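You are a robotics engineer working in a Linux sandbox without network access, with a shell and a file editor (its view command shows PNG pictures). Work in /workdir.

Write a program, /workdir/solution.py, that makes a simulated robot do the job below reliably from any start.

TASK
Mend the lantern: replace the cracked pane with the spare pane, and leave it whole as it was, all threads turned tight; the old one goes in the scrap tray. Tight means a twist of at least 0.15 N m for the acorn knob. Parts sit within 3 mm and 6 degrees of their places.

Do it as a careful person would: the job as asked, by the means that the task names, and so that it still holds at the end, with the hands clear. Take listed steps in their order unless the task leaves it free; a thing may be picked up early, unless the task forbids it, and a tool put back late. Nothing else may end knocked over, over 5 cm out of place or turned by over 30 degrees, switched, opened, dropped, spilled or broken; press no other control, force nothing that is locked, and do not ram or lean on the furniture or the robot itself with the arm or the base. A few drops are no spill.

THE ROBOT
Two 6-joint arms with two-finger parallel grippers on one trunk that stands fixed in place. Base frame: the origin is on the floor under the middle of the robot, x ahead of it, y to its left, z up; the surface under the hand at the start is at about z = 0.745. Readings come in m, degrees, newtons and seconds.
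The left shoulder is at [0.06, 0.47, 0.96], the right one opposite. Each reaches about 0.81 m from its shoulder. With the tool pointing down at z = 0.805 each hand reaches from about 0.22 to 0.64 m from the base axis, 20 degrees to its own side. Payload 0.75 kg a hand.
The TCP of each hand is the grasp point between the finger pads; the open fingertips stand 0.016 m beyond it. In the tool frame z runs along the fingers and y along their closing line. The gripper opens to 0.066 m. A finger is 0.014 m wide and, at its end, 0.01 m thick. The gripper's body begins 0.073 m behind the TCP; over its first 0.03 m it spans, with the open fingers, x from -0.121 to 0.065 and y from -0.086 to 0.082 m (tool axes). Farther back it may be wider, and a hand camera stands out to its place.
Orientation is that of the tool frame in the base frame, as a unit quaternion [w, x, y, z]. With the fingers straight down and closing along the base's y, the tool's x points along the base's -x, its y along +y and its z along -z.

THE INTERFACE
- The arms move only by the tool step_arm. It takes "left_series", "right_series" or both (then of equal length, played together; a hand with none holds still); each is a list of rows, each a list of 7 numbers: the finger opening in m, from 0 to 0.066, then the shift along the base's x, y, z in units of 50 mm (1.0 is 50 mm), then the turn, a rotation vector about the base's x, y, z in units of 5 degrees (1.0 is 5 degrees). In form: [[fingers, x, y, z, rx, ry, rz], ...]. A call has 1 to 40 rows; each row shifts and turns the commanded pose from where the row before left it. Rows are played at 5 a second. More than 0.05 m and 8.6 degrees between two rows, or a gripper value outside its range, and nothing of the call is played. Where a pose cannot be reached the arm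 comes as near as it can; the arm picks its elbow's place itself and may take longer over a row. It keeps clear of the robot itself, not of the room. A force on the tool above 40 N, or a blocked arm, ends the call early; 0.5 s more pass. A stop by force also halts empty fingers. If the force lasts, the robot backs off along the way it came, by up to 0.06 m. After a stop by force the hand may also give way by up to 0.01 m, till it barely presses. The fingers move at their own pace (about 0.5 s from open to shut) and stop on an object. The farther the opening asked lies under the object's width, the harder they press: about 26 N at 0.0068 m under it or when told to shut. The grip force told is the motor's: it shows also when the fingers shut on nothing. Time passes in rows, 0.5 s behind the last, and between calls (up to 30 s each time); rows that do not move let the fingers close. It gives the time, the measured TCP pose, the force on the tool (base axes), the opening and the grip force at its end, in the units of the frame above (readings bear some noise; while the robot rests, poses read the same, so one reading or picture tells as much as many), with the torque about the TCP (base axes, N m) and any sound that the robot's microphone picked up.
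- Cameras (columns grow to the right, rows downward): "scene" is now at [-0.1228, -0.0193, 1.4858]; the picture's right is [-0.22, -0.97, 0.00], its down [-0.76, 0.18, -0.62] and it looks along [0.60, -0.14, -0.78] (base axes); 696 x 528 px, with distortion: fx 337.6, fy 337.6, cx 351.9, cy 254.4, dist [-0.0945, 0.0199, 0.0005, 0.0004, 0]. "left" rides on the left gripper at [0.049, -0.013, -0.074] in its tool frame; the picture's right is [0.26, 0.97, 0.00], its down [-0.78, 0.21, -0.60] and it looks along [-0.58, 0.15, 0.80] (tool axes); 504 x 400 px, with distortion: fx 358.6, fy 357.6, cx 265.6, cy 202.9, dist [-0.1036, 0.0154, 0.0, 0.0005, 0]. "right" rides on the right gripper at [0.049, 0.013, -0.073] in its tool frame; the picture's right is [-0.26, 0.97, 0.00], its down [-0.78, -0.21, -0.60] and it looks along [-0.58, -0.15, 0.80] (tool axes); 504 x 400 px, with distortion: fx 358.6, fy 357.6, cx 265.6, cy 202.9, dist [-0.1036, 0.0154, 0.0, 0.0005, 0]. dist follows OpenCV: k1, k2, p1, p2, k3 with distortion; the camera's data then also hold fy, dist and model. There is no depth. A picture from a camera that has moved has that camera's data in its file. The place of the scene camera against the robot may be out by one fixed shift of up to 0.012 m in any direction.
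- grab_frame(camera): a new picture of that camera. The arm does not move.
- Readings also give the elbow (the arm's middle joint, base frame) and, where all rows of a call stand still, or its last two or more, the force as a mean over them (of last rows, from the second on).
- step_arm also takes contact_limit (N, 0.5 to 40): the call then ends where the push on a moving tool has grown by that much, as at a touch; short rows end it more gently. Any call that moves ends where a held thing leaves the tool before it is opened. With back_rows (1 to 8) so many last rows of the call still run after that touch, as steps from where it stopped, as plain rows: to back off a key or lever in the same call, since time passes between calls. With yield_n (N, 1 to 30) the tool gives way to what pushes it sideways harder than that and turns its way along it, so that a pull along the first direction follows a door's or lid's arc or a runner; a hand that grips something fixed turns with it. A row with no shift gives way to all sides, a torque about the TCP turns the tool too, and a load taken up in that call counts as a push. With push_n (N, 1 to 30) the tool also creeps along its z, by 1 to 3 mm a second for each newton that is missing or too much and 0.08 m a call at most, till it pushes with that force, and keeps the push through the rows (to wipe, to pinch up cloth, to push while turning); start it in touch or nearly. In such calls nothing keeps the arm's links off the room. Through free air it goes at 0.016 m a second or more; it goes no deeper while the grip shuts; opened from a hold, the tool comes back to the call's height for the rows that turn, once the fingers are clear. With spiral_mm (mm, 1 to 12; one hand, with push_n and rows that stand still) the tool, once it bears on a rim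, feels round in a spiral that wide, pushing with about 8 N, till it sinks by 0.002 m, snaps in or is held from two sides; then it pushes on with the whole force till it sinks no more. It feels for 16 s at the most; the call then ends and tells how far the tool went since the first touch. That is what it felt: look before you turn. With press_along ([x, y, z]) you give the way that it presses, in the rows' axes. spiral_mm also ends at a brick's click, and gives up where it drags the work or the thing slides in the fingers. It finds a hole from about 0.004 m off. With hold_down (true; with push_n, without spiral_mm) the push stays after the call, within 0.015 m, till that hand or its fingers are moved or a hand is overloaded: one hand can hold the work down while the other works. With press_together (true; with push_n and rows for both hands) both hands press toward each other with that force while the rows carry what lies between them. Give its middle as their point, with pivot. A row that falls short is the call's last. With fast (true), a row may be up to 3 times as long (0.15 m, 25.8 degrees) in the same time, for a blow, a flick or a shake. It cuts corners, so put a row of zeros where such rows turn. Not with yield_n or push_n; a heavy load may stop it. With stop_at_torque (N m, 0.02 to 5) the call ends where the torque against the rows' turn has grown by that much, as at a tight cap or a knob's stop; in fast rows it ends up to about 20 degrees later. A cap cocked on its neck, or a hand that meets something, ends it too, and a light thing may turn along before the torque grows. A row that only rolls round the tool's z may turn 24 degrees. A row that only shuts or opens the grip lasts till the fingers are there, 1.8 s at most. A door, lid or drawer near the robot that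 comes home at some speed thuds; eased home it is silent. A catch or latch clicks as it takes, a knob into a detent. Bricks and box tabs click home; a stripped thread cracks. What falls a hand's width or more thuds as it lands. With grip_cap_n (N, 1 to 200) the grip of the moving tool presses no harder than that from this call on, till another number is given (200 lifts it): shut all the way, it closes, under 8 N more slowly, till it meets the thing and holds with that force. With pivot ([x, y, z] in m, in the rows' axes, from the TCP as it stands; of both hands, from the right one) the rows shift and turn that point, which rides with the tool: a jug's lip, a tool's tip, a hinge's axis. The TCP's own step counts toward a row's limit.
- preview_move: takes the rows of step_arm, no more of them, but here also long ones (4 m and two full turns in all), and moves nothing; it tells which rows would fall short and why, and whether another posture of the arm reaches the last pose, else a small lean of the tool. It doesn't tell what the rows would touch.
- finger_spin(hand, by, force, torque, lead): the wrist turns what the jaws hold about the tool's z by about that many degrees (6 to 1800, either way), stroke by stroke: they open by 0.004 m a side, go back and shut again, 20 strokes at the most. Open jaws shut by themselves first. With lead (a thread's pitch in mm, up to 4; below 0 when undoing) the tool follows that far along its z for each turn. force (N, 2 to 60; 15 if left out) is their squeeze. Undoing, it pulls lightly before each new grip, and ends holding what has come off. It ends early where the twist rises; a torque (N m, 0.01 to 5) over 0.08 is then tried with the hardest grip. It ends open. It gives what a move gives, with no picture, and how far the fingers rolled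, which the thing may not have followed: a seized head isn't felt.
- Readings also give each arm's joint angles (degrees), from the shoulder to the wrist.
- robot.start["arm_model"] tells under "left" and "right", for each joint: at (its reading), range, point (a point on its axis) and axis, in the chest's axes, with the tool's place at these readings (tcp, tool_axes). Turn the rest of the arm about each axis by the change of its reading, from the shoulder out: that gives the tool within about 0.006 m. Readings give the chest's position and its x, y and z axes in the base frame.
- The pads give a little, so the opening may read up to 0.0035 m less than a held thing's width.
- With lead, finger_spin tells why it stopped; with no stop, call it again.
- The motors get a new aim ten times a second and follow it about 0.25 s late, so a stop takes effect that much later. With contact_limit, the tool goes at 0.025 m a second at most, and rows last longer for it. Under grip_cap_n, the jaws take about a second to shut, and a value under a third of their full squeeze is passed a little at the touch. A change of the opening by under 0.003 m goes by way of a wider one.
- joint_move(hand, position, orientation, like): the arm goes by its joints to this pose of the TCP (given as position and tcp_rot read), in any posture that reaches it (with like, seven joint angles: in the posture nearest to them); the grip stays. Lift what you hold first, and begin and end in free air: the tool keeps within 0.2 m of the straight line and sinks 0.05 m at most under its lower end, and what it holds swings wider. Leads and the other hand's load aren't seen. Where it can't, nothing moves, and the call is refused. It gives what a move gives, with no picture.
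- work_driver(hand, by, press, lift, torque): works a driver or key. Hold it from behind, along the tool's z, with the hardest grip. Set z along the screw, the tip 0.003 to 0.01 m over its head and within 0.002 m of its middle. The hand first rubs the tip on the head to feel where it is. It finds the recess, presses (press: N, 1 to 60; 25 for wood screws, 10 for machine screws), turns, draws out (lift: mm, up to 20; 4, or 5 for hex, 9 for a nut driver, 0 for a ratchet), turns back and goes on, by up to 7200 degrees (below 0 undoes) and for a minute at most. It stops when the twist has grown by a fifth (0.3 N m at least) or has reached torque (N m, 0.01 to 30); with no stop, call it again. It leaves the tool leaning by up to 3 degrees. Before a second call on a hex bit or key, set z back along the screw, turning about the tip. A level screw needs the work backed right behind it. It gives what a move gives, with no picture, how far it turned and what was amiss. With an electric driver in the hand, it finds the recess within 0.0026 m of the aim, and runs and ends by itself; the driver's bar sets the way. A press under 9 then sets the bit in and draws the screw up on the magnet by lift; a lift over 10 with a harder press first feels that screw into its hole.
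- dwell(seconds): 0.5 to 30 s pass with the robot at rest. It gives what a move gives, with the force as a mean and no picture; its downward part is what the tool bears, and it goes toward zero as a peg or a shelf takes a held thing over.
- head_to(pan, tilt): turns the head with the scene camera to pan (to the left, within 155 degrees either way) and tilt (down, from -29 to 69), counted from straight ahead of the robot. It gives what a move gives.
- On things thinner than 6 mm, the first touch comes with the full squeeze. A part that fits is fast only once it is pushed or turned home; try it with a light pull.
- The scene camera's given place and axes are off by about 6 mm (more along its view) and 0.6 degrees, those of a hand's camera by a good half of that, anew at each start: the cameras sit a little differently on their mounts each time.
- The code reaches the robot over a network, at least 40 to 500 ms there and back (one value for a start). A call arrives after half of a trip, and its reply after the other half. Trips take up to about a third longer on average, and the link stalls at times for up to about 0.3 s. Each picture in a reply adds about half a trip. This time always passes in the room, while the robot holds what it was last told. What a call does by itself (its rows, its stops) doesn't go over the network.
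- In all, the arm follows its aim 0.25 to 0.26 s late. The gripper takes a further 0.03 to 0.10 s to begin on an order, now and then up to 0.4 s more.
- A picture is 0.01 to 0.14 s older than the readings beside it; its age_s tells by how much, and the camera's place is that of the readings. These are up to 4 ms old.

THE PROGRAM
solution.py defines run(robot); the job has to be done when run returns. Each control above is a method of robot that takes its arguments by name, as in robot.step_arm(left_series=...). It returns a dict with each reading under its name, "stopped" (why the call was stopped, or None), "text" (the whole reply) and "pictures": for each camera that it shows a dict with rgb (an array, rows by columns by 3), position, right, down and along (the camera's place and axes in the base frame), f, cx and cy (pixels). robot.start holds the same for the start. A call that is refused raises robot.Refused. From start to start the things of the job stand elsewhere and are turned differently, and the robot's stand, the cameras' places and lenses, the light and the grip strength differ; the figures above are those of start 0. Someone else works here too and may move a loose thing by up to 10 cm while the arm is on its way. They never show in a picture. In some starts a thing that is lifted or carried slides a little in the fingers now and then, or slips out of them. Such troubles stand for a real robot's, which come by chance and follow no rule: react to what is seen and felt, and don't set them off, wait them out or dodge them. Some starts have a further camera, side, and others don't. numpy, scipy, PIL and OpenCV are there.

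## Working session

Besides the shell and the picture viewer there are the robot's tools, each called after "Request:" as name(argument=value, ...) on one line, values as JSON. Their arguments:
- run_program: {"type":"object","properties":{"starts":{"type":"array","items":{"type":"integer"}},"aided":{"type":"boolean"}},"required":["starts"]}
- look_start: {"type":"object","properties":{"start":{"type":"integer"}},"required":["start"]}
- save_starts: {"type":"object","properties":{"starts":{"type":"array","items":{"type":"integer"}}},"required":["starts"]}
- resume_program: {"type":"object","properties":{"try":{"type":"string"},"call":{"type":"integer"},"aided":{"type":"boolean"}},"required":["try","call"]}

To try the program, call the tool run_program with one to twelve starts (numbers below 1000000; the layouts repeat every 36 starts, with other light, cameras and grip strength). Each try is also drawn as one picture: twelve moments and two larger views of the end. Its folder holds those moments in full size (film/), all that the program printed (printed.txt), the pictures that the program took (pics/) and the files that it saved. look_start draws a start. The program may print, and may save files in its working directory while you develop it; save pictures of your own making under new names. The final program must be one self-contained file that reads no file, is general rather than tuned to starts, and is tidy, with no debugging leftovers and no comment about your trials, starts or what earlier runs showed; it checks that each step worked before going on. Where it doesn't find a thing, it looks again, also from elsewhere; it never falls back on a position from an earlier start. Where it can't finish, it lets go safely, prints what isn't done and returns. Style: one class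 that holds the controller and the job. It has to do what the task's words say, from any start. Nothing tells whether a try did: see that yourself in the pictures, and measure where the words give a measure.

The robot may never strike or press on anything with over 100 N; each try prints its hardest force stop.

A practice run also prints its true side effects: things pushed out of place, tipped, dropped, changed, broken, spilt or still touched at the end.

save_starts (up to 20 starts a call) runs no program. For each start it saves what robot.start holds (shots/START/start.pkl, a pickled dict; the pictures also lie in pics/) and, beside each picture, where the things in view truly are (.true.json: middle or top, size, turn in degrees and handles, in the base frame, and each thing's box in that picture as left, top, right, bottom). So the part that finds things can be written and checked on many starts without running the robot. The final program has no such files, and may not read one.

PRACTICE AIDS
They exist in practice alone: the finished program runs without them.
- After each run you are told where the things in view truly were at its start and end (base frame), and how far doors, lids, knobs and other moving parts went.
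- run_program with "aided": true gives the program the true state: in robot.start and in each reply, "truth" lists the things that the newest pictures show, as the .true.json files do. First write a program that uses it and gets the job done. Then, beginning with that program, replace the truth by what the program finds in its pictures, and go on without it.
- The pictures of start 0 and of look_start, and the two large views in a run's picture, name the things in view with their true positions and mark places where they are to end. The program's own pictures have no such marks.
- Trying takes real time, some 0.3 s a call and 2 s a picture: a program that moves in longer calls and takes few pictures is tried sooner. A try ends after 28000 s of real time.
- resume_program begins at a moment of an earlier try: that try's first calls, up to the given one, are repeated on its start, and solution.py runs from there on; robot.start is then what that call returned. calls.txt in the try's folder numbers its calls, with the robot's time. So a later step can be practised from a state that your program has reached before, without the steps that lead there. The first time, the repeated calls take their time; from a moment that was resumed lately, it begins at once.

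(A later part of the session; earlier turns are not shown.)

```bash
cd /workdir; sed -n 1,520p dev/cls.py
```

```text
class Setback(Exception):
    """A step did not work; it is worth a new look and another try."""


class LanternMender:
    """Drives both arms and their cameras, and mends the lantern with them."""

    def __init__(self, robot):
        self.robot = robot
        self.arms = {}
        chest = pose(robot.start["chest position"], square(np.transpose(robot.start["chest axes"])))
        for hand in HANDS:
            model = robot.start["arm_model"][hand]
            self.arms[hand] = SimpleNamespace(
                at=np.radians(model["at"])[JOINTS], limits=np.radians(model["range"])[JOINTS],
                points=apply(chest, np.array(model["point"])[JOINTS]), axes=unit(np.array(model["axis"])[JOINTS]) @ chest[:3, :3].T,
                tool=chest @ pose(model["tcp"], square(np.transpose(model["tool_axes"]))),
                offsets=np.zeros(6), base=np.zeros(3), mount=nominal_mount(hand), mount_quality=0.0,
                slack=np.zeros(6), opening=OPEN, load=None, hold=None)
        self.read(robot.start)
        for arm in self.arms.values():
            arm.aim = arm.q
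        self.sightings, self.placings, self.board_views, self.drags, self.undone = [], [], [], [], []
        self.lantern = self.home = self.tray = self.spare = self.knob = self.roof = None
        self.roof_on, self.knob_on, self.spare_racked, self.pane_moved = True, True, True, False
        self.swings = (-50, 25)

    # Moving the arms

    def read(self, reply):
        """Takes the readings of a reply."""
        for hand, arm in self.arms.items():
            w, x, y, z = reply[hand + "_tcp_rot"]
            told = pose(reply[hand + "_position"], Rotation.from_quat([x, y, z, w]).as_matrix())
            arm.q = inverse(arm, told, np.radians(reply[hand + "_joint angles"])[JOINTS])
            arm.width = reply[hand + "_grip_width"]
            arm.force = np.array(reply[hand + "_ft_force"])
            arm.twist = np.array(reply[hand + "_ft_torque"]) @ told[:3, 2]
        return reply

    def where(self, hand, q=None):
        """The calibrated pose of the tool."""
        arm = self.arms[hand]
        return shift(*arm.base) @ forward(arm, (arm.q if q is None else q) + arm.offsets)[0]

    def to_wrist(self, hand, T):
        arm = self.arms[hand]
        return T[:3, 3] - WRIST * T[:3, 2] - arm.base - arm.points[1]

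    def stretch(self, hand, T):
        """How far the wrist is from the shoulder with the tool at T."""
        return np.linalg.norm(self.to_wrist(hand, T))

    def reach(self, hand, places):
        return np.linalg.norm(places[..., :2, 3] - self.arms[hand].points[1][:2], axis=-1)

    def facing(self, hand, point):
        """The azimuth of the tool over a point at which the wrist is not rolled."""
        return heading(self.arms[hand].points[1][:2] - np.asarray(point)[:2])

    def joints_for(self, hand, target, seed):
        arm = self.arms[hand]
        excess = max(self.stretch(hand, target) - FULL_STRETCH, 0) * unit(self.to_wrist(hand, target))
        return inverse(arm, shift(*(-arm.base - excess)) @ target, seed + arm.offsets) - arm.offsets

    def sag(self, hand, q):
        """How far the joints hang under their aim."""
        return SAG * forward(self.arms[hand], q)[1][2]

    def play(self, hand, aims, rest=1, most=8.5, **options):
        """Sends joint aims as rows. Tells whether a torque stop that was asked for ended them."""
        arm = self.arms[hand]
        poses = [forward(arm, q)[0] for q in (arm.aim, *aims)]
        rows = []
        for before, after in zip(poses, poses[1:]):
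            step = gap(after, before) / np.r_[[0.05] * 3, [np.radians(5)] * 3]
            parts = int(np.ceil(max(np.linalg.norm(step[:3]) / 0.98, np.linalg.norm(step[3:]) * 5 / most, 1e-3)))
            rows += [[float(arm.opening), *map(float, step / parts)]] * parts
        rows += [[float(arm.opening), 0, 0, 0, 0, 0, 0]] * rest
        for first in range(0, len(rows), 40):
            reply = self.read(self.robot.step_arm(**{hand + "_series": rows[first:first + 40]}, **options))
            if reply["stopped"] or "out of reach" in reply["text"]:
                arm.aim, arm.slack = arm.q, np.zeros(6)
                if "torque grew" in str(reply["stopped"]):
                    return True
                raise Setback(reply["stopped"] or "the arm fell short of its aim")
        arm.aim = aims[-1] if len(aims) else arm.aim
        return False

    def path(self, hand, targets, speed=0.025, spin=7.0):
        """The joint angles along straight lines through the targets, or None if the arm cannot follow them."""
        arm = self.arms[hand]
        here, path = self.where(hand), [arm.q]
        low, high = arm.limits.T + [[0.03], [-0.03]]
        low[4] = 0.15
        low, high = np.minimum(low, arm.q - 0.01), np.maximum(high, arm.q + 0.01)
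        for target in targets:
            step = gap(target, here)
            count = int(np.ceil(max(np.linalg.norm(step[:3]) / speed, np.degrees(np.linalg.norm(step[3:])) / spin, 1e-3)))
            for i in range(1, count + 1):
                q = self.joints_for(hand, nudge(here, step * i / count), path[-1])
                if (q < low).any() or (q > high).any() or abs(q - path[-1]).max() > 0.8:
                    return None
                path.append(q)
            here = target
        return path

    def move(self, hand, *targets, opening=None, **pace):
        """Goes through the targets, leading each joint by its sag and its friction."""
        arm = self.arms[hand]
        path = self.path(hand, targets, **pace)
        if path is None:
            raise Setback("the arm cannot go that way")
        if opening is not None:
            arm.opening = opening
        slack, aims, behind = arm.slack, [], LADEN_SLACK if arm.load == "lantern" else SLACK
        bias = arm.aim - arm.q - slack - self.sag(hand, arm.q)
        for before, q in zip(path, path[1:]):
            slack = np.clip(slack + (q - before) * behind / SLACK, -behind, SLACK) if q[1] < before[1] else np.clip(slack + q - before, -behind, SLACK)
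            aims.append(q + slack + self.sag(hand, q) + bias)
        self.play(hand, aims)
        arm.slack = np.clip(path[-1] + slack - arm.q, -behind, SLACK)

    def route(self, hand, target, height=None):
        """Up, across and down to the target."""
        height = height or CLEAR_Z[self.arms[hand].load]
        return [shift(z=max(height - T[2, 3], 0)) @ T for T in (self.where(hand), target)] + [target]

    def travel(self, hand, target, height=None, opening=None):
        self.move(hand, *self.route(hand, target, height), opening=opening)

    def park(self, hand):
        """Takes the hand out of the way, to its own side."""
        point = (0.3, 0.33 if hand == "left" else -0.33, 1.04)
        self.travel(hand, tool_pose(point, self.facing(hand, point)), opening=None if self.arms[hand].load else OPEN)

    def sync(self, hand):
        """Gives the arm an aim that is known exactly, a little above where it is."""
        arm = self.arms[hand]
        T = shift(z=0.02) @ forward(arm, arm.q)[0]
        q = inverse(arm, T, arm.q)
        x, y, z, w = Rotation.from_matrix(T[:3, :3]).as_quat()
        self.read(self.robot.joint_move(hand=hand, position=T[:3, 3].tolist(), orientation=[w, x, y, z], like=np.degrees(np.insert(q, 2, 0)).tolist()))
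        arm.aim, arm.slack = q, np.zeros(6)

    def spin(self, hand, angle, speed=16.0, **options):
        """Rolls the last joint to an angle."""
        arm = self.arms[hand]
        end = np.r_[arm.aim[:5], np.radians(angle)]
        count = int(np.ceil(np.degrees(abs(end[5] - arm.aim[5])) / speed + 1e-6))
        return self.play(hand, np.linspace(arm.aim, end, count + 1)[1:], most=23, **options)

    def bear(self, hand, force):
        """Aims the soft joints so that the hand presses straight down with this force and no other."""
        arm = self.arms[hand]
        arm.slack = np.zeros(6)
        aim = arm.q + self.sag(hand, arm.q) - force * forward(arm, arm.q)[1][2] / STIFFNESS
        self.play(hand, np.linspace(arm.aim, aim, 3)[1:], rest=2)

    def touch_down(self, hand, force=5.0):
        """Lets the hand sink till it rests on something."""
        for _ in range(8):
            before = self.where(hand)[2, 3]
            self.bear(hand, force)
            if before - self.where(hand)[2, 3] < 0.0005:
                if self.arms[hand].force[2] > 2.5:
                    break
                force += 2
        self.bear(hand, 0)

    def edge(self, hand, error, weights, lever):
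        """One small step against an error, made mostly with the joints that stick least."""
        arm = self.arms[hand]
        jacobian = forward(arm, arm.q + arm.offsets)[1]
        jacobian[:3] += np.cross(jacobian[3:].T, lever).T
        misses = weights @ error
        effort = np.diag(1 / np.radians([5, 0.4, 5, 0.8, 5, 5]))
        step = 0.7 * np.linalg.lstsq(np.r_[weights @ jacobian, effort], np.r_[misses * (abs(misses) > 0.9), np.zeros(6)], rcond=None)[0]
        behind = np.maximum(SLACK, -arm.slack)
        slack, wanted = np.clip(arm.slack + step * [0, 0.5, 0, 0, 0, 0], -behind, SLACK), arm.q + step
        self.play(hand, [arm.aim + step + slack - arm.slack])
        arm.slack = np.clip(wanted + slack - arm.q, -behind, SLACK)

    def align(self, hand, target, hold, limits, tries=12):
        """Brings a frame that rides with the tool to the target, within limits in mm and degrees along the target's heading."""
        weights = np.kron(np.eye(2), turn(z=-heading(target[:, 0]))[:3, :3]) / (np.array(limits) * MM_DEG)[:, None]
        for _ in range(tries):
            tool = self.where(hand)
            here = tool @ inv(hold)
            error = gap(target, here)
            if abs(weights @ error).max() < 1:
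                return
            if np.linalg.norm(error[:3]) > 0.012 or np.linalg.norm(error[3:]) > 0.05:
                self.move(hand, target @ hold)
            else:
                self.edge(hand, error, weights, here[:3, 3] - tool[:3, 3])
            if abs(self.arms[hand].force[2] + 8 * (self.arms[hand].load == "lantern")) > 20:
                self.bear(hand, 0)
                raise Setback("the hand meets something on its way")

    def settle(self, hand, target, across=0.7, height=1.5, angle=0.8, tries=12):
        self.align(hand, target, np.eye(4), [across, across, height, angle, angle, angle], tries)

    def grip(self, hand, opening, rest=2, **options):
        self.arms[hand].opening = opening
        self.play(hand, [], rest=rest, **options)

    def pinch(self, hand, name, force=200):
        """Shuts the fingers and checks by their width that the part is between them."""
        self.grip(hand, 0.0, grip_cap_n=force)
        if not WIDTHS[name][0] < self.arms[hand].width < WIDTHS[name][1]:
            raise Setback(f"the fingers did not close on the {name}")

    def take(self, hand, name, place):
        """Grips the part that stands at this place, to carry it."""
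        self.pinch(hand, name)
        self.arms[hand].load, self.arms[hand].hold = name, inv(place) @ self.where(hand)
        self.roof_on &= name != "roof"
        self.knob_on &= name != "knob"

    def holds(self, hand):
        arm = self.arms[hand]
        return arm.load is not None and arm.width > 0.5 * WIDTHS[arm.load][0]

    def carried(self, hand):
        """The pose of the part in the hand."""
        return self.where(hand) @ inv(self.arms[hand].hold)

    def release(self, hand):
        arm = self.arms[hand]
        arm.load = None
        self.grip(hand, min(arm.width + (0.022 if arm.width > 0.01 else 0.014), OPEN), rest=3)

    def set_down(self, hand, place):
        """Lowers the part in the hand till it rests at this place, and lets go."""
        self.settle(hand, shift(z=0.004) @ place @ self.arms[hand].hold, 1.7, 2, 1.2, tries=6)
        self.touch_down(hand)
        self.release(hand)

    def back_off(self, hand, height=0.05):
        self.move(hand, shift(z=height) @ self.where(hand), speed=0.015)

    def clearance(self, tool):
        """The least distance of the hand at this pose from the lantern, the spare and what stands round the board."""
        x, y = self.lantern[:2, 3]
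        columns = [[x, y, 0.077, 0.135], [x, y, 0.035, 0.17]] if self.roof_on else [[x, y, 0.065, 0.11], [x, y, 0.01, 0.17]]
        if self.spare_racked:
            columns += [[*apply(self.spare, (along, 0, 0))[:2], 0.012, 0.092] for along in (-0.025, 0, 0.025)]
        columns = np.vstack([columns, np.c_[self.beyond, np.tile([0, 0.056], (len(self.beyond), 1))]])
        balls = apply(tool, HAND_BALLS[:, :3])[:, None]
        aside, above = np.linalg.norm(balls[..., :2] - columns[:, :2], axis=2) - columns[:, 2], balls[..., 2] - BOARD_Z - columns[:, 3]
        return (np.hypot(aside.clip(0), above.clip(0)) - HAND_BALLS[:, 3:]).min()

    def handiest(self, hand, tools):
        """Of several tool poses, the one with room round the hand and an easy posture."""
        def cost(tool):
            q = self.joints_for(hand, tool, self.arms[hand].q)
            cramped = max(0.025 - self.clearance(tool), 0) + max(self.stretch(hand, tool) - 0.575, 0)
            return 30 * cramped + 0.1 * abs(q[5]) + 0.1 * abs(q[3]) + 5 * max(0.5 - q[4], 0) + 5 * max(abs(q[5]) - 2.7, 0) + max(abs(q[3]) - 1.6, 0)

        ranked = sorted(tools, key=cost)
        return next((tool for tool in ranked if self.path(hand, self.route(hand, tool))), ranked[0])

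    # Looking

    def look(self, camera):
        """A picture with its camera's pose. Open fingers in it calibrate a hand camera's mount."""
        picture = self.robot.grab_frame(camera=camera)["pictures"][camera]
        view = SimpleNamespace(rgb=np.asarray(picture["rgb"]), focal=np.array([picture["f"], picture.get("fy", picture["f"])]),
                               centre=np.array([picture["cx"], picture["cy"]]), dist=np.array(picture.get("dist", np.zeros(5)), float))
        if camera in HANDS:
            arm = self.arms[camera]
            if arm.mount_quality < 0.9 and arm.width > 0.06 and self.home is None:
                mount, quality = fit_mount(view, camera, arm.width)
                if quality > max(arm.mount_quality, 0.6):
                    arm.mount, arm.mount_quality = mount, quality
            view.hand, view.q = camera, arm.q
            view.pose = self.where(camera) @ arm.mount
        else:
            view.pose = pose(picture["position"], square(np.transpose([picture[key] for key in ("right", "down", "along")])))
        return view

    def viewpoint(self, hand, point, distance, swing, lean, floor):
        """The tool pose from which the hand's camera sees the point; it leans more where the arm is too short."""
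        mount = self.arms[hand].mount
        for lean in np.arange(lean, 61, 3):
            T = tool_pose((0, 0, 0), self.facing(hand, point) + swing, lean)
            T[:3, 3] = point - apply(T @ mount, distance * unit([0, -0.15, 1]))
            T[:3, 3] += max(floor - T[2, 3], 0) / (T @ mount)[2, 2] * (T @ mount)[:3, 2]
            if self.stretch(hand, T) < EASY_STRETCH:
                break
        return T

    def look_at(self, hand, point, distance, swing=0.0, lean=0.0):
        """Looks at a point with a hand's camera, from as near the asked side as the arm can."""
        for share in (1.0, 0.75, 0.5, 0.25, 0.0):
            target = self.viewpoint(hand, np.asarray(point), distance, share * swing, share * lean, CLEAR_Z[self.arms[hand].load])
            if self.path(hand, self.route(hand, target)):
                break
        self.travel(hand, target)
        return self.look(hand)

    def find(self, spot, hands):
        """Looks over the board from one place after another till spot finds its thing; None if it never does."""
        for hand in hands:
            side = 1 if hand == "left" else -1
            for x, y, swing in ((0.45, 0.12, 0), (0.45, -0.05, 0), (0.42, 0.25, 30), (0.45, 0.05, -35)):
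                found = spot(self.look_at(hand, (x, y * side, BOARD_Z + 0.03), 0.42, swing * side))
                if found is not None:
                    break
            self.park(hand)
            if found is not None:
                return found
        return None

    def spot_roof(self, view):
        roof = find_roof(view, lambda T: tilt(T) < 25 and -0.14 < T[2, 3] - BOARD_Z < 0.08)
        return None if roof is None else view.pose @ roof

    def see_roof(self, hand, guess):
        """The roof as the hand's camera sees it now, near the guess or anywhere in the picture."""
        view = self.look(hand)
        for looseness in (0.02, 0.07, None):
            roof = track_roof(view, guess, looseness) if looseness else self.spot_roof(view)
            if roof is not None:
                return roof
        raise Setback("the roof is not where it was")

    def spot_frame(self, view):
        near = np.arange(-0.14, 0.141, 0.007)
        places = grid(self.lantern[0, 3] + near, self.lantern[1, 3] + near, BOARD_Z, heading(self.lantern[:, 0]) + np.arange(-45, 46, 9))
        guess, _ = search_solids([view], FRAME[4:7], places)
        frame, quality = fit_solids([view], FRAME, guess, [6, 6, 1, 0.5, 0.5, 6])
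        return upright(frame, (0, 0, 0.1)) if quality > 0.5 else None

    def see_frame(self, views, solids=FRAME, blockers=()):
        frame, quality = fit_solids(views, solids, self.lantern, [3, 3, 1, 0.5, 0.5, 3], blockers)
        if quality < 0.45:
            raise Setback("the frame is not where it was")
        return frame

    def spot_tray(self, view):
        places = grid(np.arange(0.22, 0.66, 0.012), np.arange(-0.46, 0.24, 0.012), BOARD_Z, range(0, 180, 15))
        guess, score = search_solids([view], TRAY, places[apart(places, self.lantern) > 0.11], tray_likeness)
        tray, quality = max((fit_solids([view], TRAY, guess @ turn(z=yaw), [8, 8, 1, 0.3, 0.3, 6]) for yaw in (0, 90)), key=lambda fit: fit[1])
        return upright(tray, (0, 0, 0)) if score > 0.3 and quality > 0.45 else None

    def spot_spare(self, view):
        places = grid(np.arange(0.26, 0.7, 0.008), np.arange(-0.42, 0.28, 0.008), BOARD_Z + 0.046, range(-135, -44, 15))
        guess, score = search_solids([view], RACKED_PANE, places[apart(places, self.lantern) > 0.09])
        spare, quality = fit_solids([view], RACKED_PANE, guess, [8, 8, 1, 2, 1, 6])
        return spare if score > 0.25 and quality > 0.45 else None

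    def spot_knob(self, view):
        places = grid(np.arange(0.2, 0.66, 0.004), np.arange(-0.36, 0.4, 0.004), BOARD_Z, [0])
        guess, score = search_solids([view], KNOB, places[apart(places, self.lantern) > 0.085])
        knob, quality = fit_solids([view], KNOB, guess, [3, 3, 1, 1, 1, 0.1])
        return pose(knob[:3, 3]) if score > 0.25 and quality > 0.25 else None

    def find_lantern(self):
        """Finds the lantern by the dots on its roof, or by its frame where the roof is off."""
        if self.arms["left"].load != "roof":
            fixed = (self.spot_roof(self.look(camera)) for camera in ("scene", "side") if camera in self.robot.start["pictures"])
            roof = None if self.sightings else next((roof for roof in fixed if roof is not None), None)
            roof = self.find(self.spot_roof, HANDS) if roof is None else roof
            if roof is None:
                raise Setback("the roof was not found")
            self.roof_on = apply(roof, ROOF_MIDDLE)[2] > BOARD_Z + 0.09
            if self.roof_on:
                self.lantern = upright(roof, ROOF_MIDDLE)
                return
            self.roof = roof
        frame = self.find(self.spot_frame, HANDS[::-1])
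        if frame is None:
            raise Setback("the lantern was not found")
        self.lantern = frame

    def calibrate(self):
        """Fits each arm's joint offsets so that all views of the roof agree. Gives each view's misfit."""
        middle = shift(*ROOF_MIDDLE)

        def placed(x):
            return [shift(*step[:2]) @ T @ turn(z=step[2]) for T, step in zip(self.placings, x[18:].reshape(-1, 3))]

        def misfit(x):
            errors, places, faults = [], placed(x), dict(zip(HANDS, x[:18].reshape(2, 9)))
            for view, roof, placing in self.sightings:
                arm, fault = self.arms[view.hand], faults[view.hand]
                seen = shift(*fault[6:]) @ forward(arm, view.q + fault[:6])[0] @ arm.mount @ roof
                errors.append(gap(seen @ middle, places[placing] @ middle) / np.r_[[0.0005] * 3, [0.003] * 3])
            return np.r_[np.ravel(errors), 0.7 * x[:18] / spread, x[18:] / np.tile([1, 1, 100], len(places))]

        spread = np.tile(np.r_[np.radians([1, 0.7, 0.7, 2.5, 2.5, 2.5]), [0.003] * 3], 2)
        first = np.concatenate([np.r_[arm.offsets, arm.base] for arm in self.arms.values()] + [np.zeros(3 * len(self.placings))])
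        fit = least_squares(misfit, first, x_scale=[1e-3] * 18 + [1e-3, 1e-3, 0.1] * len(self.placings), loss="soft_l1", f_scale=2, max_nfev=25)
        misfits = abs(fit.fun[:6 * len(self.sightings)]).reshape(-1, 6).max(1)
        for arm, fault in zip(self.arms.values(), fit.x[:18].reshape(2, 9)):
            arm.offsets, arm.base = fault[:6], fault[6:]
        self.placings = placed(fit.x)
        return misfits

    def study_lantern(self, viewpoints):
        """Looks at the roof from several sides with both hands, and calibrates the arms on it."""
        earlier = len(self.sightings)
        self.placings.append(self.lantern)
        for hand in HANDS:
            for distance, swing, lean in viewpoints:
                view = self.look_at(hand, apply(self.lantern, ROOF_MIDDLE), distance, swing, lean)
                roof = self.spot_roof(view)
                if roof is not None:
                    self.sightings.append((view, inv(view.pose) @ roof, len(self.placings) - 1))
                    self.lantern = upright(roof, ROOF_MIDDLE)
            self.park(hand)
        hands = [view.hand for view, _, _ in self.sightings[earlier:]]
        if min(map(hands.count, HANDS)) < len(viewpoints) - 2 or self.calibrate()[earlier:].max() > 8:
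            del self.sightings[earlier:], self.placings[-1]
            self.calibrate()
            raise Setback("the views of the lantern do not agree")
        self.lantern = self.placings[-1]

    def survey_board(self):
        """Finds the tray and the spare pane, and maps the free part of the board."""
        for hand, y in (("left", 0.18), ("right", -0.16)):
            self.board_views += [self.look_at(hand, (x, y, BOARD_Z), 0.45, swing) for x, swing in ((0.42, 30 * np.sign(y)), (0.47, 0))]
            self.park(hand)
        for name, spot in (("tray", self.spot_tray), ("spare", self.spot_spare))[:1 + self.spare_racked]:
            found = spot(self.board_views[-1])
            found = self.find(spot, HANDS[::-1]) if found is None else found
            if found is not None:
                setattr(self, name, found)
            elif getattr(self, name) is None:
                raise Setback(f"the {name} was not found")
        views = [view for view, _, _ in self.sightings] + self.board_views
        for view in views:
            view.pose = self.where(view.hand, view.q) @ self.arms[view.hand].mount
        self.cells, self.room, self.beyond = map_board(views, self.lantern, self.tray)

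    # The whole lantern

    def survey(self):
        for hand in HANDS:
            self.sync(hand)
            self.park(hand)
        self.find_lantern()
        self.study_lantern([(0.3, 0, 15), (0.24, 40, 10), (0.22, 0, 0), (0.24, -40, 10), (0.2, 0, 35), (0.17, 0, 15)])
        self.survey_board()

    def work_place(self):
        """A free place and a heading at which both hands can work on the lantern."""
        strain = np.maximum(self.reach("left", self.cells) - 0.545, self.reach("right", self.cells) - 0.635)
        squeeze = self.cells[:, 1, 3] + 0.21 - self.cells[self.room > 0.01, 1, 3].max()
        distance = apart(self.cells, self.lantern)
        cost = strain.clip(-0.015) + 5 * (strain - 0.012).clip(0) + 5 * (0.085 - self.room).clip(0) + 2 * squeeze.clip(0) + 0.05 * distance
        askew = wrap(self.facing("right", self.lantern[:3, 3]) + 3 - heading(self.lantern[:, 0]))
        if cost[distance.argmin()] < cost.min() + 0.025 and abs(askew) < 10:
            return self.lantern
        place = self.cells[cost.argmin()]
        return place @ turn(z=self.facing("right", place[:3, 3]) + 3)

    def approach_roof(self, hand, roof, hold, height=1.8):
        """Brings the open hand to its hold on the roof or the knob, following the roof if it has moved."""
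        self.travel(hand, shift(z=0.05) @ roof @ hold, opening=0.05)
        for _ in range(4):
            seen = self.see_roof(hand, roof)
            moved, roof = apart(seen @ shift(*ROOF_MIDDLE), roof), level(seen, ROOF_MIDDLE)
            if moved > 0.02:
                break
            if moved < 0.006:
                self.settle(hand, shift(z=0.025) @ roof @ hold, 2, 4, 2, tries=3)
                seen = level(self.see_roof(hand, roof), ROOF_MIDDLE)
                if apart(seen, roof) > 0.006:
                    break
                self.settle(hand, seen @ hold, 0.9, height, 1, tries=8)
                return seen
            self.move(hand, shift(z=0.05) @ roof @ hold)
        raise Setback("the roof has moved")

    def carry_lantern(self, place):
        """Carries the lantern by its knob, just above the board."""
        if apart(self.lantern, place) < 0.01 and abs(wrap(heading(place[:, 0]) - heading(self.lantern[:, 0]))) < 5:
            return
        waist, lift = (0, 0, KNOB_SEAT + KNOB_WAIST), shift(z=0.035)

        def awkwardness(choice):
            hand, hold = choice
            tools = [lift @ T @ hold for T in (self.lantern, place)]
            swing = max(abs(wrap(heading(T[:, 0]) - self.facing(hand, T[:3, 3]))) for T in tools)
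            return tilt(hold @ turn(x=180)) + 0.05 * swing + 2000 * max(*(self.stretch(hand, T) - 0.58 for T in tools), 0) + 3 * (hand == "right")

        hand, hold = min(((hand, tool_pose(waist, azimuth, lean)) for hand in HANDS for azimuth in range(0, 360, 10) for lean in range(0, 36, 5)), key=awkwardness)
        arm = self.arms[hand]
        self.take(hand, "lantern", self.approach_roof(hand, self.lantern, hold, 2.5))
        self.home = self.lantern if self.home is None else self.home
        self.settle(hand, lift @ self.lantern @ arm.hold, 3.5, 5, 1.6, tries=3)
        self.move(hand, lift @ place @ arm.hold, speed=0.012, spin=4)
        arm.hold = inv(self.see_roof(hand, self.carried(hand))) @ self.where(hand)
        self.set_down(hand, place)
        self.back_off(hand)
        seen = self.see_roof(hand, place)
        self.lantern = upright(seen, ROOF_MIDDLE)
        self.park(hand)
        if tilt(seen) > 4 or apart(self.lantern, place) > 0.015:
            raise Setback("the lantern does not stand where it was to go")

    def bring_lantern(self):
        self.carry_lantern(self.work_place())
        self.study_lantern([(0.24, 30, 10), (0.2, -20, 20), (0.17, 0, 15)])
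        self.home = self.lantern if self.home is None else self.home

    def return_lantern(self):
        """Puts the lantern back where it stood, or as near to that as the tray allows."""
        near = np.arange(-0.1, 0.101, 0.005)
        places = grid(self.home[0, 3] + near, self.home[1, 3] + near, BOARD_Z, [heading(self.home[:, 0])])
        aside = np.linalg.norm((abs(apply(inv(self.tray), places[:, :3, 3])[:, :2]) - TRAY_HALF).clip(0), axis=1)
        self.carry_lantern(places[(apart(places, self.home) + 10 * (0.074 - aside).clip(0)).argmin()])

    # The knob

    def knob_pose(self, rise):
        """The left tool's pose on the lantern's axis, with the knob this far above its seat."""
```

```bash
cd /workdir; sed -n 520,1000p dev/cls.py
```

```text
        """The left tool's pose on the lantern's axis, with the knob this far above its seat."""
        return tool_pose(apply(self.lantern, (0, 0, KNOB_SEAT + KNOB_WAIST + rise)), heading(self.where("left")[:, 0]))

    def follow_lantern(self):
        """Updates the lantern's place from the left hand's camera. Gives its height over the board and how far it has turned."""
        seen = self.see_roof("left", self.lantern)
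        turned = abs(wrap(heading(seen[:, 0]) - heading(self.lantern[:, 0])))
        self.lantern = upright(seen, (0, 0, KNOB_SEAT))
        return seen[2, 3] - BOARD_Z, turned

    def approach_knob(self):
        waist = apply(self.lantern, (0, 0, KNOB_SEAT + KNOB_WAIST))
        hold = inv(self.lantern) @ tool_pose(waist, self.facing("left", waist))
        self.lantern = upright(self.approach_roof("left", self.lantern, hold, 4), ROOF_MIDDLE)

    def regrip_knob(self, angle, rise, force=20):
        self.grip("left", 0.045)
        self.spin("left", angle)
        self.settle("left", self.knob_pose(rise), 1, 2.5, 1.2, tries=8)
        self.pinch("left", "knob", force)

    def stroke(self, angle, press, **options):
        """Turns the gripped knob, pressing down so that the lantern stays put. Tells whether the thread held against it."""
        self.bear("left", press)
        stopped = self.spin("left", angle, **options)
        if not stopped:
            self.drags.append(abs(self.arms["left"].twist))
            self.bear("left", 0)
        return self.follow_lantern()[1] > 12 or stopped

    def knob_holds(self):
        """A light pull on the gripped knob: tells whether the lantern comes with it."""
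        grasp = self.where("left")
        self.settle("left", shift(z=0.011) @ grasp, 1.7, 3, 1.6, tries=6)
        if self.follow_lantern()[0] < 0.003:
            return False
        self.settle("left", grasp, 1.7, 1.5, 1.6, tries=4)
        self.bear("left", 0)
        self.follow_lantern()
        return True

    def unscrew_knob(self):
        self.approach_knob()
        for press in (14, 20, 26):
            self.regrip_knob(-160, 0, 200)
            if not self.stroke(-120, press, speed=6):
                break
        for number in range(16):
            self.regrip_knob(-160, min(0.0009 * number, 0.006))
            self.stroke(160, 8)
            if number >= 6 and not self.knob_holds() and not self.knob_holds():
                self.take("left", "knob", self.where("left") @ inv(tool_pose((0, 0, KNOB_WAIST), 0)))
                self.back_off("left", 0.02)
                self.spin("left", 0)
                return
        raise Setback("the knob does not come off")

    def parking_spots(self):
        """Two free places for the knob and the roof, within the left hand's reach."""
        margin = np.minimum(0.55 - self.reach("left", self.cells), apart(self.cells, self.lantern) - 0.165)
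        usable = np.nonzero((margin > min(-0.02, margin[self.room > 0.02].max() - 0.06)) & (self.room > 0.02))[0][::3]
        cells, margin, room = self.cells[usable], margin[usable], self.room[usable]
        knob, roof = np.minimum(margin, room - 0.035), np.minimum(margin + 0.005, room - 0.055)
        if self.knob is not None:
            return self.knob, cells[np.minimum(roof, apart(cells, self.knob) - 0.115).argmax()]
        both = np.minimum(np.minimum.outer(knob, roof), apart(cells[:, None], cells) - 0.115)
        i, j = np.unravel_index((both + 0.1 * np.add.outer(knob, roof)).argmax(), both.shape)
        return cells[i], cells[j]

    def knob_grasp(self, knob):
        waist = apply(knob, (0, 0, KNOB_WAIST))
        return self.handiest("left", [tool_pose(waist, self.facing("left", waist) + swing) for swing in range(-135, 136, 15)])

    def see_knob(self):
        knob = self.spot_knob(self.look("left"))
        if knob is None:
            raise Setback("the knob is not where it was")
        return knob

    def remove_knob(self):
        if self.knob_on:
            self.unscrew_knob()
        if self.holds("left"):
            place = self.knob_grasp(self.parking_spots()[0]) @ inv(self.arms["left"].hold)
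            self.travel("left", shift(z=0.025) @ place @ self.arms["left"].hold)
            self.set_down("left", place)
            self.back_off("left", 0.04)
            self.knob = self.see_knob()

    def take_knob(self):
        hand, arm = "left", self.arms["left"]
        hold = inv(self.knob) @ self.knob_grasp(self.knob)
        self.travel(hand, shift(z=0.045) @ self.knob @ hold, opening=0.05)
        for rise in (0.025, 0.0):
            knob = self.see_knob()
            if apart(knob, self.knob) > 0.015:
                raise Setback("the knob has moved")
            self.knob = knob
            self.settle(hand, shift(z=rise) @ knob @ hold, 0.7 + 40 * rise, 1.5 + 60 * rise)
        self.take(hand, "knob", self.knob)
        x, _, z = inv(arm.hold)[:3, 3]
        arm.hold = inv(pose((x, 0, z), inv(arm.hold)[:3, :3]))
        self.knob = None
        self.back_off(hand, 0.03)

    def start_knob(self):
        """Sets the knob on the rod and turns it in till a light pull shows that the thread has taken."""
        hand, arm = "left", self.arms["left"]
        self.travel(hand, tool_pose(apply(self.lantern, (0, 0, KNOB_SEAT + KNOB_WAIST + 0.045)), self.facing(hand, self.lantern[:3, 3])))
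        for aside in ((0, 0), (0, 0), (1.3, 0), (-1.3, 0), (0, 1.3), (0, -1.3), (2.6, 0), (-2.6, 0)):
            self.settle(hand, self.knob_pose(0.024), 2, 3, 2, tries=3)
            self.spin(hand, 160)
            self.follow_lantern()
            seat = pose(apply(self.lantern, (0, 0, KNOB_SEAT))) @ turn(z=heading(self.carried(hand)[:, 0]))
            seat[:3, 3] += self.where(hand)[:3, :2] @ aside / 1000
            for rise, tries in ((0.016, 12), (0.012, 4), (0.009, 3)):
                self.align(hand, shift(z=rise) @ seat, arm.hold, [0.5, 0.5, 1.5, 1, 1, 3], tries)
            self.touch_down(hand, 4)
            self.stroke(-160, 6, speed=10)
            if self.knob_holds():
                arm.load, self.knob_on = None, True
                return
        raise Setback("the knob does not take its thread")

    def tighten_knob(self):
        """Winds the wrist up against the seated knob till the twist, less the friction, is well above tight."""
        hand, arm = "left", self.arms["left"]
        for press in (16, 22, 28):
            self.regrip_knob(0, 0, 200)
            self.bear(hand, press)
            twists = []
            for _ in range(30):
                self.spin(hand, np.degrees(arm.aim[5]) - 1.5)
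                twists.append(-arm.twist - np.median(self.drags))
                if len(twists) > 2 and np.mean(twists[-3:]) > 1.45 * TIGHT:
                    self.bear(hand, 0)
                    return
            self.bear(hand, 0)
            self.follow_lantern()
        raise Setback("the knob does not get tight")

    def fit_knob(self):
        if not self.knob_on and not self.holds("left"):
            self.take_knob()
        if self.knob_on:
            self.approach_knob()
        else:
            self.start_knob()
        for number in range(14):
            self.regrip_knob(160, max(0.005 - 0.0009 * number, 0))
            if self.stroke(-160, 12, stop_at_torque=0.2):
                break
        self.tighten_knob()
        self.release("left")
        self.back_off("left")
        self.park("left")
        rise = self.inspect()[1]
        if rise > 0.0025:
            self.unscrew_knob()
            raise Setback("the knob is fast before its seat")

    # The roof

    def roof_hold(self):
        """A hold on two flats of the roof's collar."""
        azimuth = self.facing("left", self.lantern[:3, 3]) - heading(self.lantern[:, 0])
        return tool_pose((0, 0, 0.153), 45 * (azimuth // 45 + 0.5), 12) @ shift(z=-0.0095)

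    def watch_point(self, hand, point, swing, others):
        """A view of the point from as near as the other hand, at any of its poses, allows."""
        for distance in np.arange(0.19, 0.45, 0.01):
            T = self.viewpoint(hand, point, distance, swing, 30, 0.9)
            if min(hand_gap(T, other) for other in others) > 0.03:
                break
        return T

    def lift_roof(self):
        """Draws the roof up off the rod, while the right hand's camera checks that the frame stays down."""
        hand, hold = "left", self.roof_hold()
        roof = self.approach_roof(hand, self.lantern, hold)
        self.lantern, grasp = upright(roof, ROOF_MIDDLE), roof @ hold
        self.travel("right", self.watch_point("right", apply(self.lantern, (0, 0, 0.1)), 0, [grasp, shift(z=0.075) @ grasp]))
        self.take(hand, "roof", roof)
        self.bear(hand, 0)
        for rise in (0.01, 0.035):
            self.settle(hand, shift(z=rise) @ grasp, 1.3, 3, 1.2, tries=4)
        if fit_solids([self.look("right")], FRAME, self.lantern, [3, 3, 1, 0.5, 0.5, 3], [(ROOF, self.carried(hand))])[1] < 0.4:
            self.set_down(hand, roof)
            raise Setback("the frame rises with the roof")
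        self.settle(hand, shift(z=0.075) @ grasp, 1.7, 3, 1.2, tries=3)

    def remove_roof(self):
        hand, arm = "left", self.arms["left"]
        if self.roof_on:
            self.lift_roof()
        if self.holds(hand):
            place = shift(z=-ROOF_RIM) @ pose(self.parking_spots()[1][:3, 3], self.lantern[:3, :3])
            self.travel(hand, shift(z=0.03) @ place @ arm.hold)
            arm.hold = inv(self.see_roof(hand, self.carried(hand))) @ self.where(hand)
            self.set_down(hand, place)
            self.back_off(hand)
            self.roof = self.see_roof(hand, place)
            self.park(hand)

    def take_roof(self):
        hand, hold = "left", self.roof_hold()
        self.lantern = self.see_frame([self.look_at(hand, apply(self.lantern, (0, 0, 0.1)), 0.2, 0, 12)], GLAZED_FRAME)
        views = []
        for rise in (0.09, 0.03):
            self.travel(hand, shift(z=rise) @ self.lantern @ hold, 0.93)
            views.append(self.look(hand))
        self.lantern = upright(self.see_frame(views, GLAZED_FRAME), (0, 0, KNOB_SEAT))
        self.take(hand, "roof", self.approach_roof(hand, level(self.roof, ROOF_MIDDLE), hold))
        self.back_off(hand, 0.03)

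    def lower_roof(self, rises):
        """Lowers the held roof along the rod, and lets go once it rests on the posts."""
        hand, arm = "left", self.arms["left"]
        for number, rise in enumerate(rises):
            if number < 2:
                arm.hold = inv(self.see_roof(hand, self.carried(hand))) @ self.where(hand)
            self.align(hand, self.lantern @ shift(z=0.14 + rise), shift(z=-0.14) @ arm.hold, [0.7, 0.7, 1.8, 0.9, 0.9, 1], 12 if number < 2 else 3)
            if self.carried(hand)[2, 3] > BOARD_Z + rise + 0.005:
                break
        self.touch_down(hand)
        if self.see_roof(hand, self.carried(hand))[2, 3] > BOARD_Z + 0.008:
            raise Setback("the roof does not slide down the rod")
        self.release(hand)
        self.roof_on = True
        self.back_off(hand)
        self.follow_lantern()
        self.park(hand)

    def inspect(self):
        """A look from the side. Gives the roof's error against the frame, and the knob's height over its seat."""
        view = self.look_at("right", apply(self.lantern, (0, 0, 0.12)), 0.22, 0, 35)
        self.park("right")
        roof = self.spot_roof(view)
        if roof is None:
            raise Setback("the roof is not where it was")
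        self.lantern = upright(roof, (0, 0, KNOB_SEAT))
        frame, quality = fit_solids([view], GLAZED_FRAME, self.lantern, [1.5, 1.5, 1.5, 0.5, 0.5, 6], [(ROOF, roof)])
        if quality < 0.45:
            raise Setback("the frame is not seen under the roof")
        knob, _ = fit_solids([view], KNOB, roof @ shift(z=KNOB_SEAT + 0.002), [0.5, 0.5, 4, 0.5, 0.5, 0.1])
        self.lantern = upright(frame, (0, 0, KNOB_SEAT))
        return gap(inv(frame) @ roof @ shift(*ROOF_MIDDLE), shift(*ROOF_MIDDLE)) / MM_DEG, apply(inv(roof), knob[:3, 3])[2] - KNOB_SEAT

    def fit_roof(self):
        hand = "left"
        if not self.roof_on:
            if not self.holds(hand):
                self.take_roof()
            self.travel(hand, shift(z=0.085) @ self.lantern @ self.arms[hand].hold)
            self.lower_roof((0.065, 0.045, 0.04, 0.035, 0.03, 0.025, 0.02, 0.012, 0.005))
        for _ in range(3):
            if (abs(self.inspect()[0]) < [2.5, 2.5, 2.2, 2, 2, 3]).all():
                return
            self.take(hand, "roof", self.approach_roof(hand, self.lantern, self.roof_hold()))
            self.lower_roof((0.007, 0.005))
        raise Setback("the roof does not sit square on the frame")

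    # The panes

    def see_slot(self):
        """Looks at the open frame with the right hand's camera. Gives the pose of the pane in its grooves, or None."""
        point, askew = apply(self.lantern, (0, 0, 0.09)), wrap(heading(self.lantern[:, 0]) - self.facing("right", self.lantern[:3, 3]))
        view = self.look_at("right", point, 0.22, askew - 33, 25)
        self.lantern = frame = self.see_frame([view])
        guess, _ = search_solids([view], PANE, np.array([frame @ SLOT @ shift(z=rise) for rise in np.arange(0, 0.09, 0.003)]))
        fits = [fit_solids([view], PANE, T, [0.3, 0.3, 3, 0.3, 1, 0.3], [(FRAME, frame)]) for T in (frame @ SLOT, guess)]
        pane, quality = max(fits, key=lambda fit: fit[1])
        self.lantern = self.see_frame([self.look_at("right", point, 0.17, askew, 20)])
        return self.lantern @ inv(frame) @ pane if quality > 0.45 else None

    def take_pane(self, pane, rises):
        """Grips a standing pane by its top edge and draws it straight up."""
        hand, grasp = "right", pane @ PANE_HOLD
        self.travel(hand, shift(z=0.03) @ grasp, 0.96, opening=0.018)
        self.settle(hand, shift(z=0.025) @ grasp, 1.7, 3)
        self.settle(hand, grasp)
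        self.take(hand, "pane", pane)
        self.bear(hand, 0)
        for rise in rises:
            self.settle(hand, shift(z=rise) @ grasp, 1.3, 4, tries=3)

    def lay_pane(self, places):
        """Sets the held pane's lower edge down, leaning over one of the places, and lets it tip flat."""
        hand, hold = "right", self.arms["right"].hold
        for lean in (45, 36):
            leaning = [shift(0, 0.04 * side, 0.005) @ turn(x=lean * side) @ shift(z=0.046) for side in (-1, 1)]
            target = self.handiest(hand, [place @ T @ hold for place in places for T in leaning])
            if self.clearance(target) > 0.008:
                break
        self.travel(hand, shift(z=0.05) @ target)
        self.set_down(hand, target @ inv(hold))
        self.grip(hand, 0.03)
        self.move(hand, self.where(hand) @ shift(z=-0.04), speed=0.006)

    def pane_in_tray(self):
        view = self.look_at("right", self.tray[:3, 3], 0.25)
        floor = grid(np.arange(-0.068, 0.069, 0.004), np.arange(-0.056, 0.057, 0.004), 0.006, [0])[:, :3, 3]
        return (sample(likeness(view.rgb, PURPLE), project(view, apply(inv(view.pose) @ self.tray, floor))[None]) > 0.2).mean() > 0.15

    def scrap_pane(self):
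        if not self.holds("right"):
            pane = self.see_slot()
            if pane is None and self.pane_moved:
                self.undone += [] if self.pane_in_tray() else ["put the cracked pane in the scrap tray"]
                return
            if pane is None:
                raise Setback("the cracked pane is not seen in the frame")
            self.pane_moved = True
            self.take_pane(pane, (0.01, 0.025, 0.045, 0.07, 0.09, 0.11))
        tray = self.spot_tray(self.look_at("right", self.tray[:3, 3], 0.3))
        if tray is None:
            raise Setback("the tray is not where it was")
        self.tray = tray
        self.lay_pane([tray @ turn(z=yaw) for yaw in (0, 180, 12, -12, 168, 192, 70, 90, 110, 250, 270, 290)])
        if not self.pane_in_tray():
            raise Setback("the cracked pane is not seen in the tray")

    def take_spare(self):
        views = [self.look_at("right", self.spare[:3, 3], 0.22, swing, 20) for swing in (-40, 40, 0)]
        self.spare, quality = fit_solids(views, RACKED_PANE, self.spare, [4, 4, 2, 2, 1, 3])
        if quality < 0.55:
            raise Setback("the spare pane is not where it was")
        self.take_pane(self.spare, (0.01, 0.03))
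        self.spare_racked = False

    def watch_pane(self, swing):
        mouth = self.lantern @ MOUTH
        return self.watch_point("left", apply(mouth, (0, 0, -0.013)), swing, [mouth @ shift(z=z) @ PANE_HOLD for z in (0.075, 0.05, 0, -0.048)])

    def see_pane(self, spread=(2, 2, 2, 2, 2, 1.5)):
        """Measures the held pane against the frame, in two views of the left hand's camera."""
        arm, views = self.arms["right"], []
        self.swings = self.swings[::-1]
        for swing in self.swings:
            self.move("left", self.watch_pane(swing))
            view, tool = self.look("left"), self.where("right")
            frame, quality = fit_solids([view], FRAME, self.lantern, [4, 4, 2, 1, 1, 2], [(PANE, self.carried("right"))])
            if quality < 0.45:
                raise Setback("the frame is not where it was")
            view.pose = inv(tool) @ self.lantern @ inv(frame) @ view.pose
            views.append(view)
        pane, quality = fit_solids(views, PANE, inv(arm.hold), spread, [(FRAME, inv(tool) @ self.lantern)])
        if quality < 0.5:
            raise Setback("the pane is not seen in the hand")
        arm.hold = inv(pane)

    def pane_at(self):
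        """The held pane's lower edge against the mouth of the grooves, in mm and degrees."""
        return gap(inv(self.lantern @ MOUTH) @ self.carried("right") @ shift(z=-0.046), np.eye(4)) / MM_DEG

    def aim_pane(self, along, across, height, tip, limits, tries=12):
        target = self.lantern @ MOUTH @ pose(np.array([along, across, height]) / 1000) @ turn(y=-tip)
        self.align("right", target, shift(z=0.046) @ self.arms["right"].hold, limits, tries)

    def enter_slot(self, across):
        """Tries to bring the pane into the grooves, one corner first. Tells whether both corners are in."""
        self.aim_pane(1.2, across, 8, 5, [1.2, 0.8, 2, 1, 1, 0.4])
        self.see_pane()
        self.aim_pane(1.2, across, 6, 5, [0.8, 0.35, 1.5, 1, 1.2, 0.3], 20)
        for along, height, tip in ((1.2, 3, 5), (1, 0, 5), (-0.2, -1, 5), (0, -4, 5), (0, -7, 3)):
            self.aim_pane(along, across, height, tip, [0.8, 0.7, 1.2, 1.5, 1.5, 0.5], 3)
            if self.pane_at()[2] > height + 2.5:
                break
        self.bear("right", 0)
        self.see_pane()
        along, across, height, _, tip, _ = self.pane_at()
        if abs(across) < 2 and height + 0.61 * abs(tip) < -2:
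            return True
        self.aim_pane(along, across, 10, -tip, [1.5, 1.5, 2, 2, 2, 1], 4)
        self.see_pane()
        return False

    def insert_pane(self):
        hand = "right"
        self.travel(hand, self.lantern @ MOUTH @ shift(z=0.076) @ self.arms[hand].hold)
        self.travel("left", self.watch_pane(self.swings[1]))
        self.see_pane((4, 2, 4, 2, 6, 1.5))
        self.aim_pane(1, 0, 14, 5, [2, 2, 2, 1, 1, 1])
        if not any(self.enter_slot(across) for across in (0.4, 0.4, 1.0, -0.2, 0.4)):
            raise Setback("the pane does not go into its grooves")
        for height in (-11, -20, -35, -55, -75, -90):
            self.aim_pane(0.2, 0.4, height, 0, [1.2, 1.2, 3.5, 1, 0.8, 0.8], 3)
        self.touch_down(hand)
        self.release(hand)
        self.back_off(hand, 0.04)
        self.park("left")

    def fit_pane(self):
        hand = "right"
        if self.spare_racked:
            self.take_spare()
        if self.holds(hand):
            self.insert_pane()
        for _ in range(3):
            pane = self.see_slot()
            if pane is None:
                self.spare_racked = True
                raise Setback("the spare pane is not in the frame")
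            if apply(inv(self.lantern @ SLOT), pane[:3, 3])[2] < 0.003:
                self.park(hand)
                return
            self.take_pane(pane, ())
            self.touch_down(hand, 8)
            self.release(hand)
            self.back_off(hand, 0.04)
        raise Setback("the spare pane does not go down to its seat")

    # The job

    def withdraw(self):
        """Parks both hands, the one farther from the lantern first. A loose part stays in its hand."""
        for hand, arm in self.arms.items():
            if arm.load == "lantern" and self.holds(hand):
                self.set_down(hand, upright(self.carried(hand), (0, 0, 0)))
            elif not self.holds(hand) and arm.opening < 0.01:
                self.release(hand)
        for hand in sorted(HANDS, key=lambda hand: 0 if self.lantern is None else -apart(self.where(hand), self.lantern)):
            self.move(hand, self.route(hand, self.where(hand))[0], speed=0.015)
            self.park(hand)
            self.sync(hand)

    def take_stock(self):
        """Looks anew for everything that lies loose."""
        self.find_lantern()
        self.survey_board()
        if not self.knob_on and self.arms["left"].load != "knob":
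            self.knob = self.find(self.spot_knob, HANDS)
            self.knob_on = self.knob is None

    def attempt(self, step, tries=4):
        for number in range(tries):
            try:
                if number:
                    self.withdraw()
                if number and step != self.survey:
                    self.take_stock()
                step()
                return True
            except (Setback, self.robot.Refused) as trouble:
                print(f"{step.__name__.replace('_', ' ')}: {trouble}")
        return False

    def let_go(self):
        """Puts down what the hands hold, on a free part of the board, and parks them."""
        self.withdraw()
        if self.arms["left"].load == "knob":
            self.remove_knob()
        elif self.arms["left"].load == "roof":
            self.remove_roof()
        if self.holds("right"):
            free = np.minimum(self.room, apart(self.cells, self.lantern) - 0.08) - (self.reach("right", self.cells) - 0.5).clip(0)
            self.lay_pane([self.cells[free.argmax()] @ turn(z=yaw) for yaw in range(0, 360, 45)])
        self.withdraw()

    def mend(self):
        steps = [(self.survey, "find the lantern, the spare pane and the tray"),
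                 (self.bring_lantern, "bring the lantern within reach of both hands"),
                 (self.remove_knob, "unscrew the knob"),
                 (self.remove_roof, "lift off the roof"),
                 (self.scrap_pane, "put the cracked pane in the scrap tray"),
                 (self.fit_pane, "slide the spare pane in"),
                 (self.fit_roof, "put the roof back on"),
                 (self.fit_knob, "screw the knob on tight"),
                 (self.return_lantern, "put the lantern back where it stood")]
        for number, (step, _) in enumerate(steps):
            if not self.attempt(step):
                self.undone += [words for _, words in steps[number:]]
                self.attempt(self.let_go, tries=2)
                break
        print("Not done: " + "; ".join(self.undone) if self.undone else "The lantern is mended.")


def run(robot):
    LanternMender(robot).mend()
```

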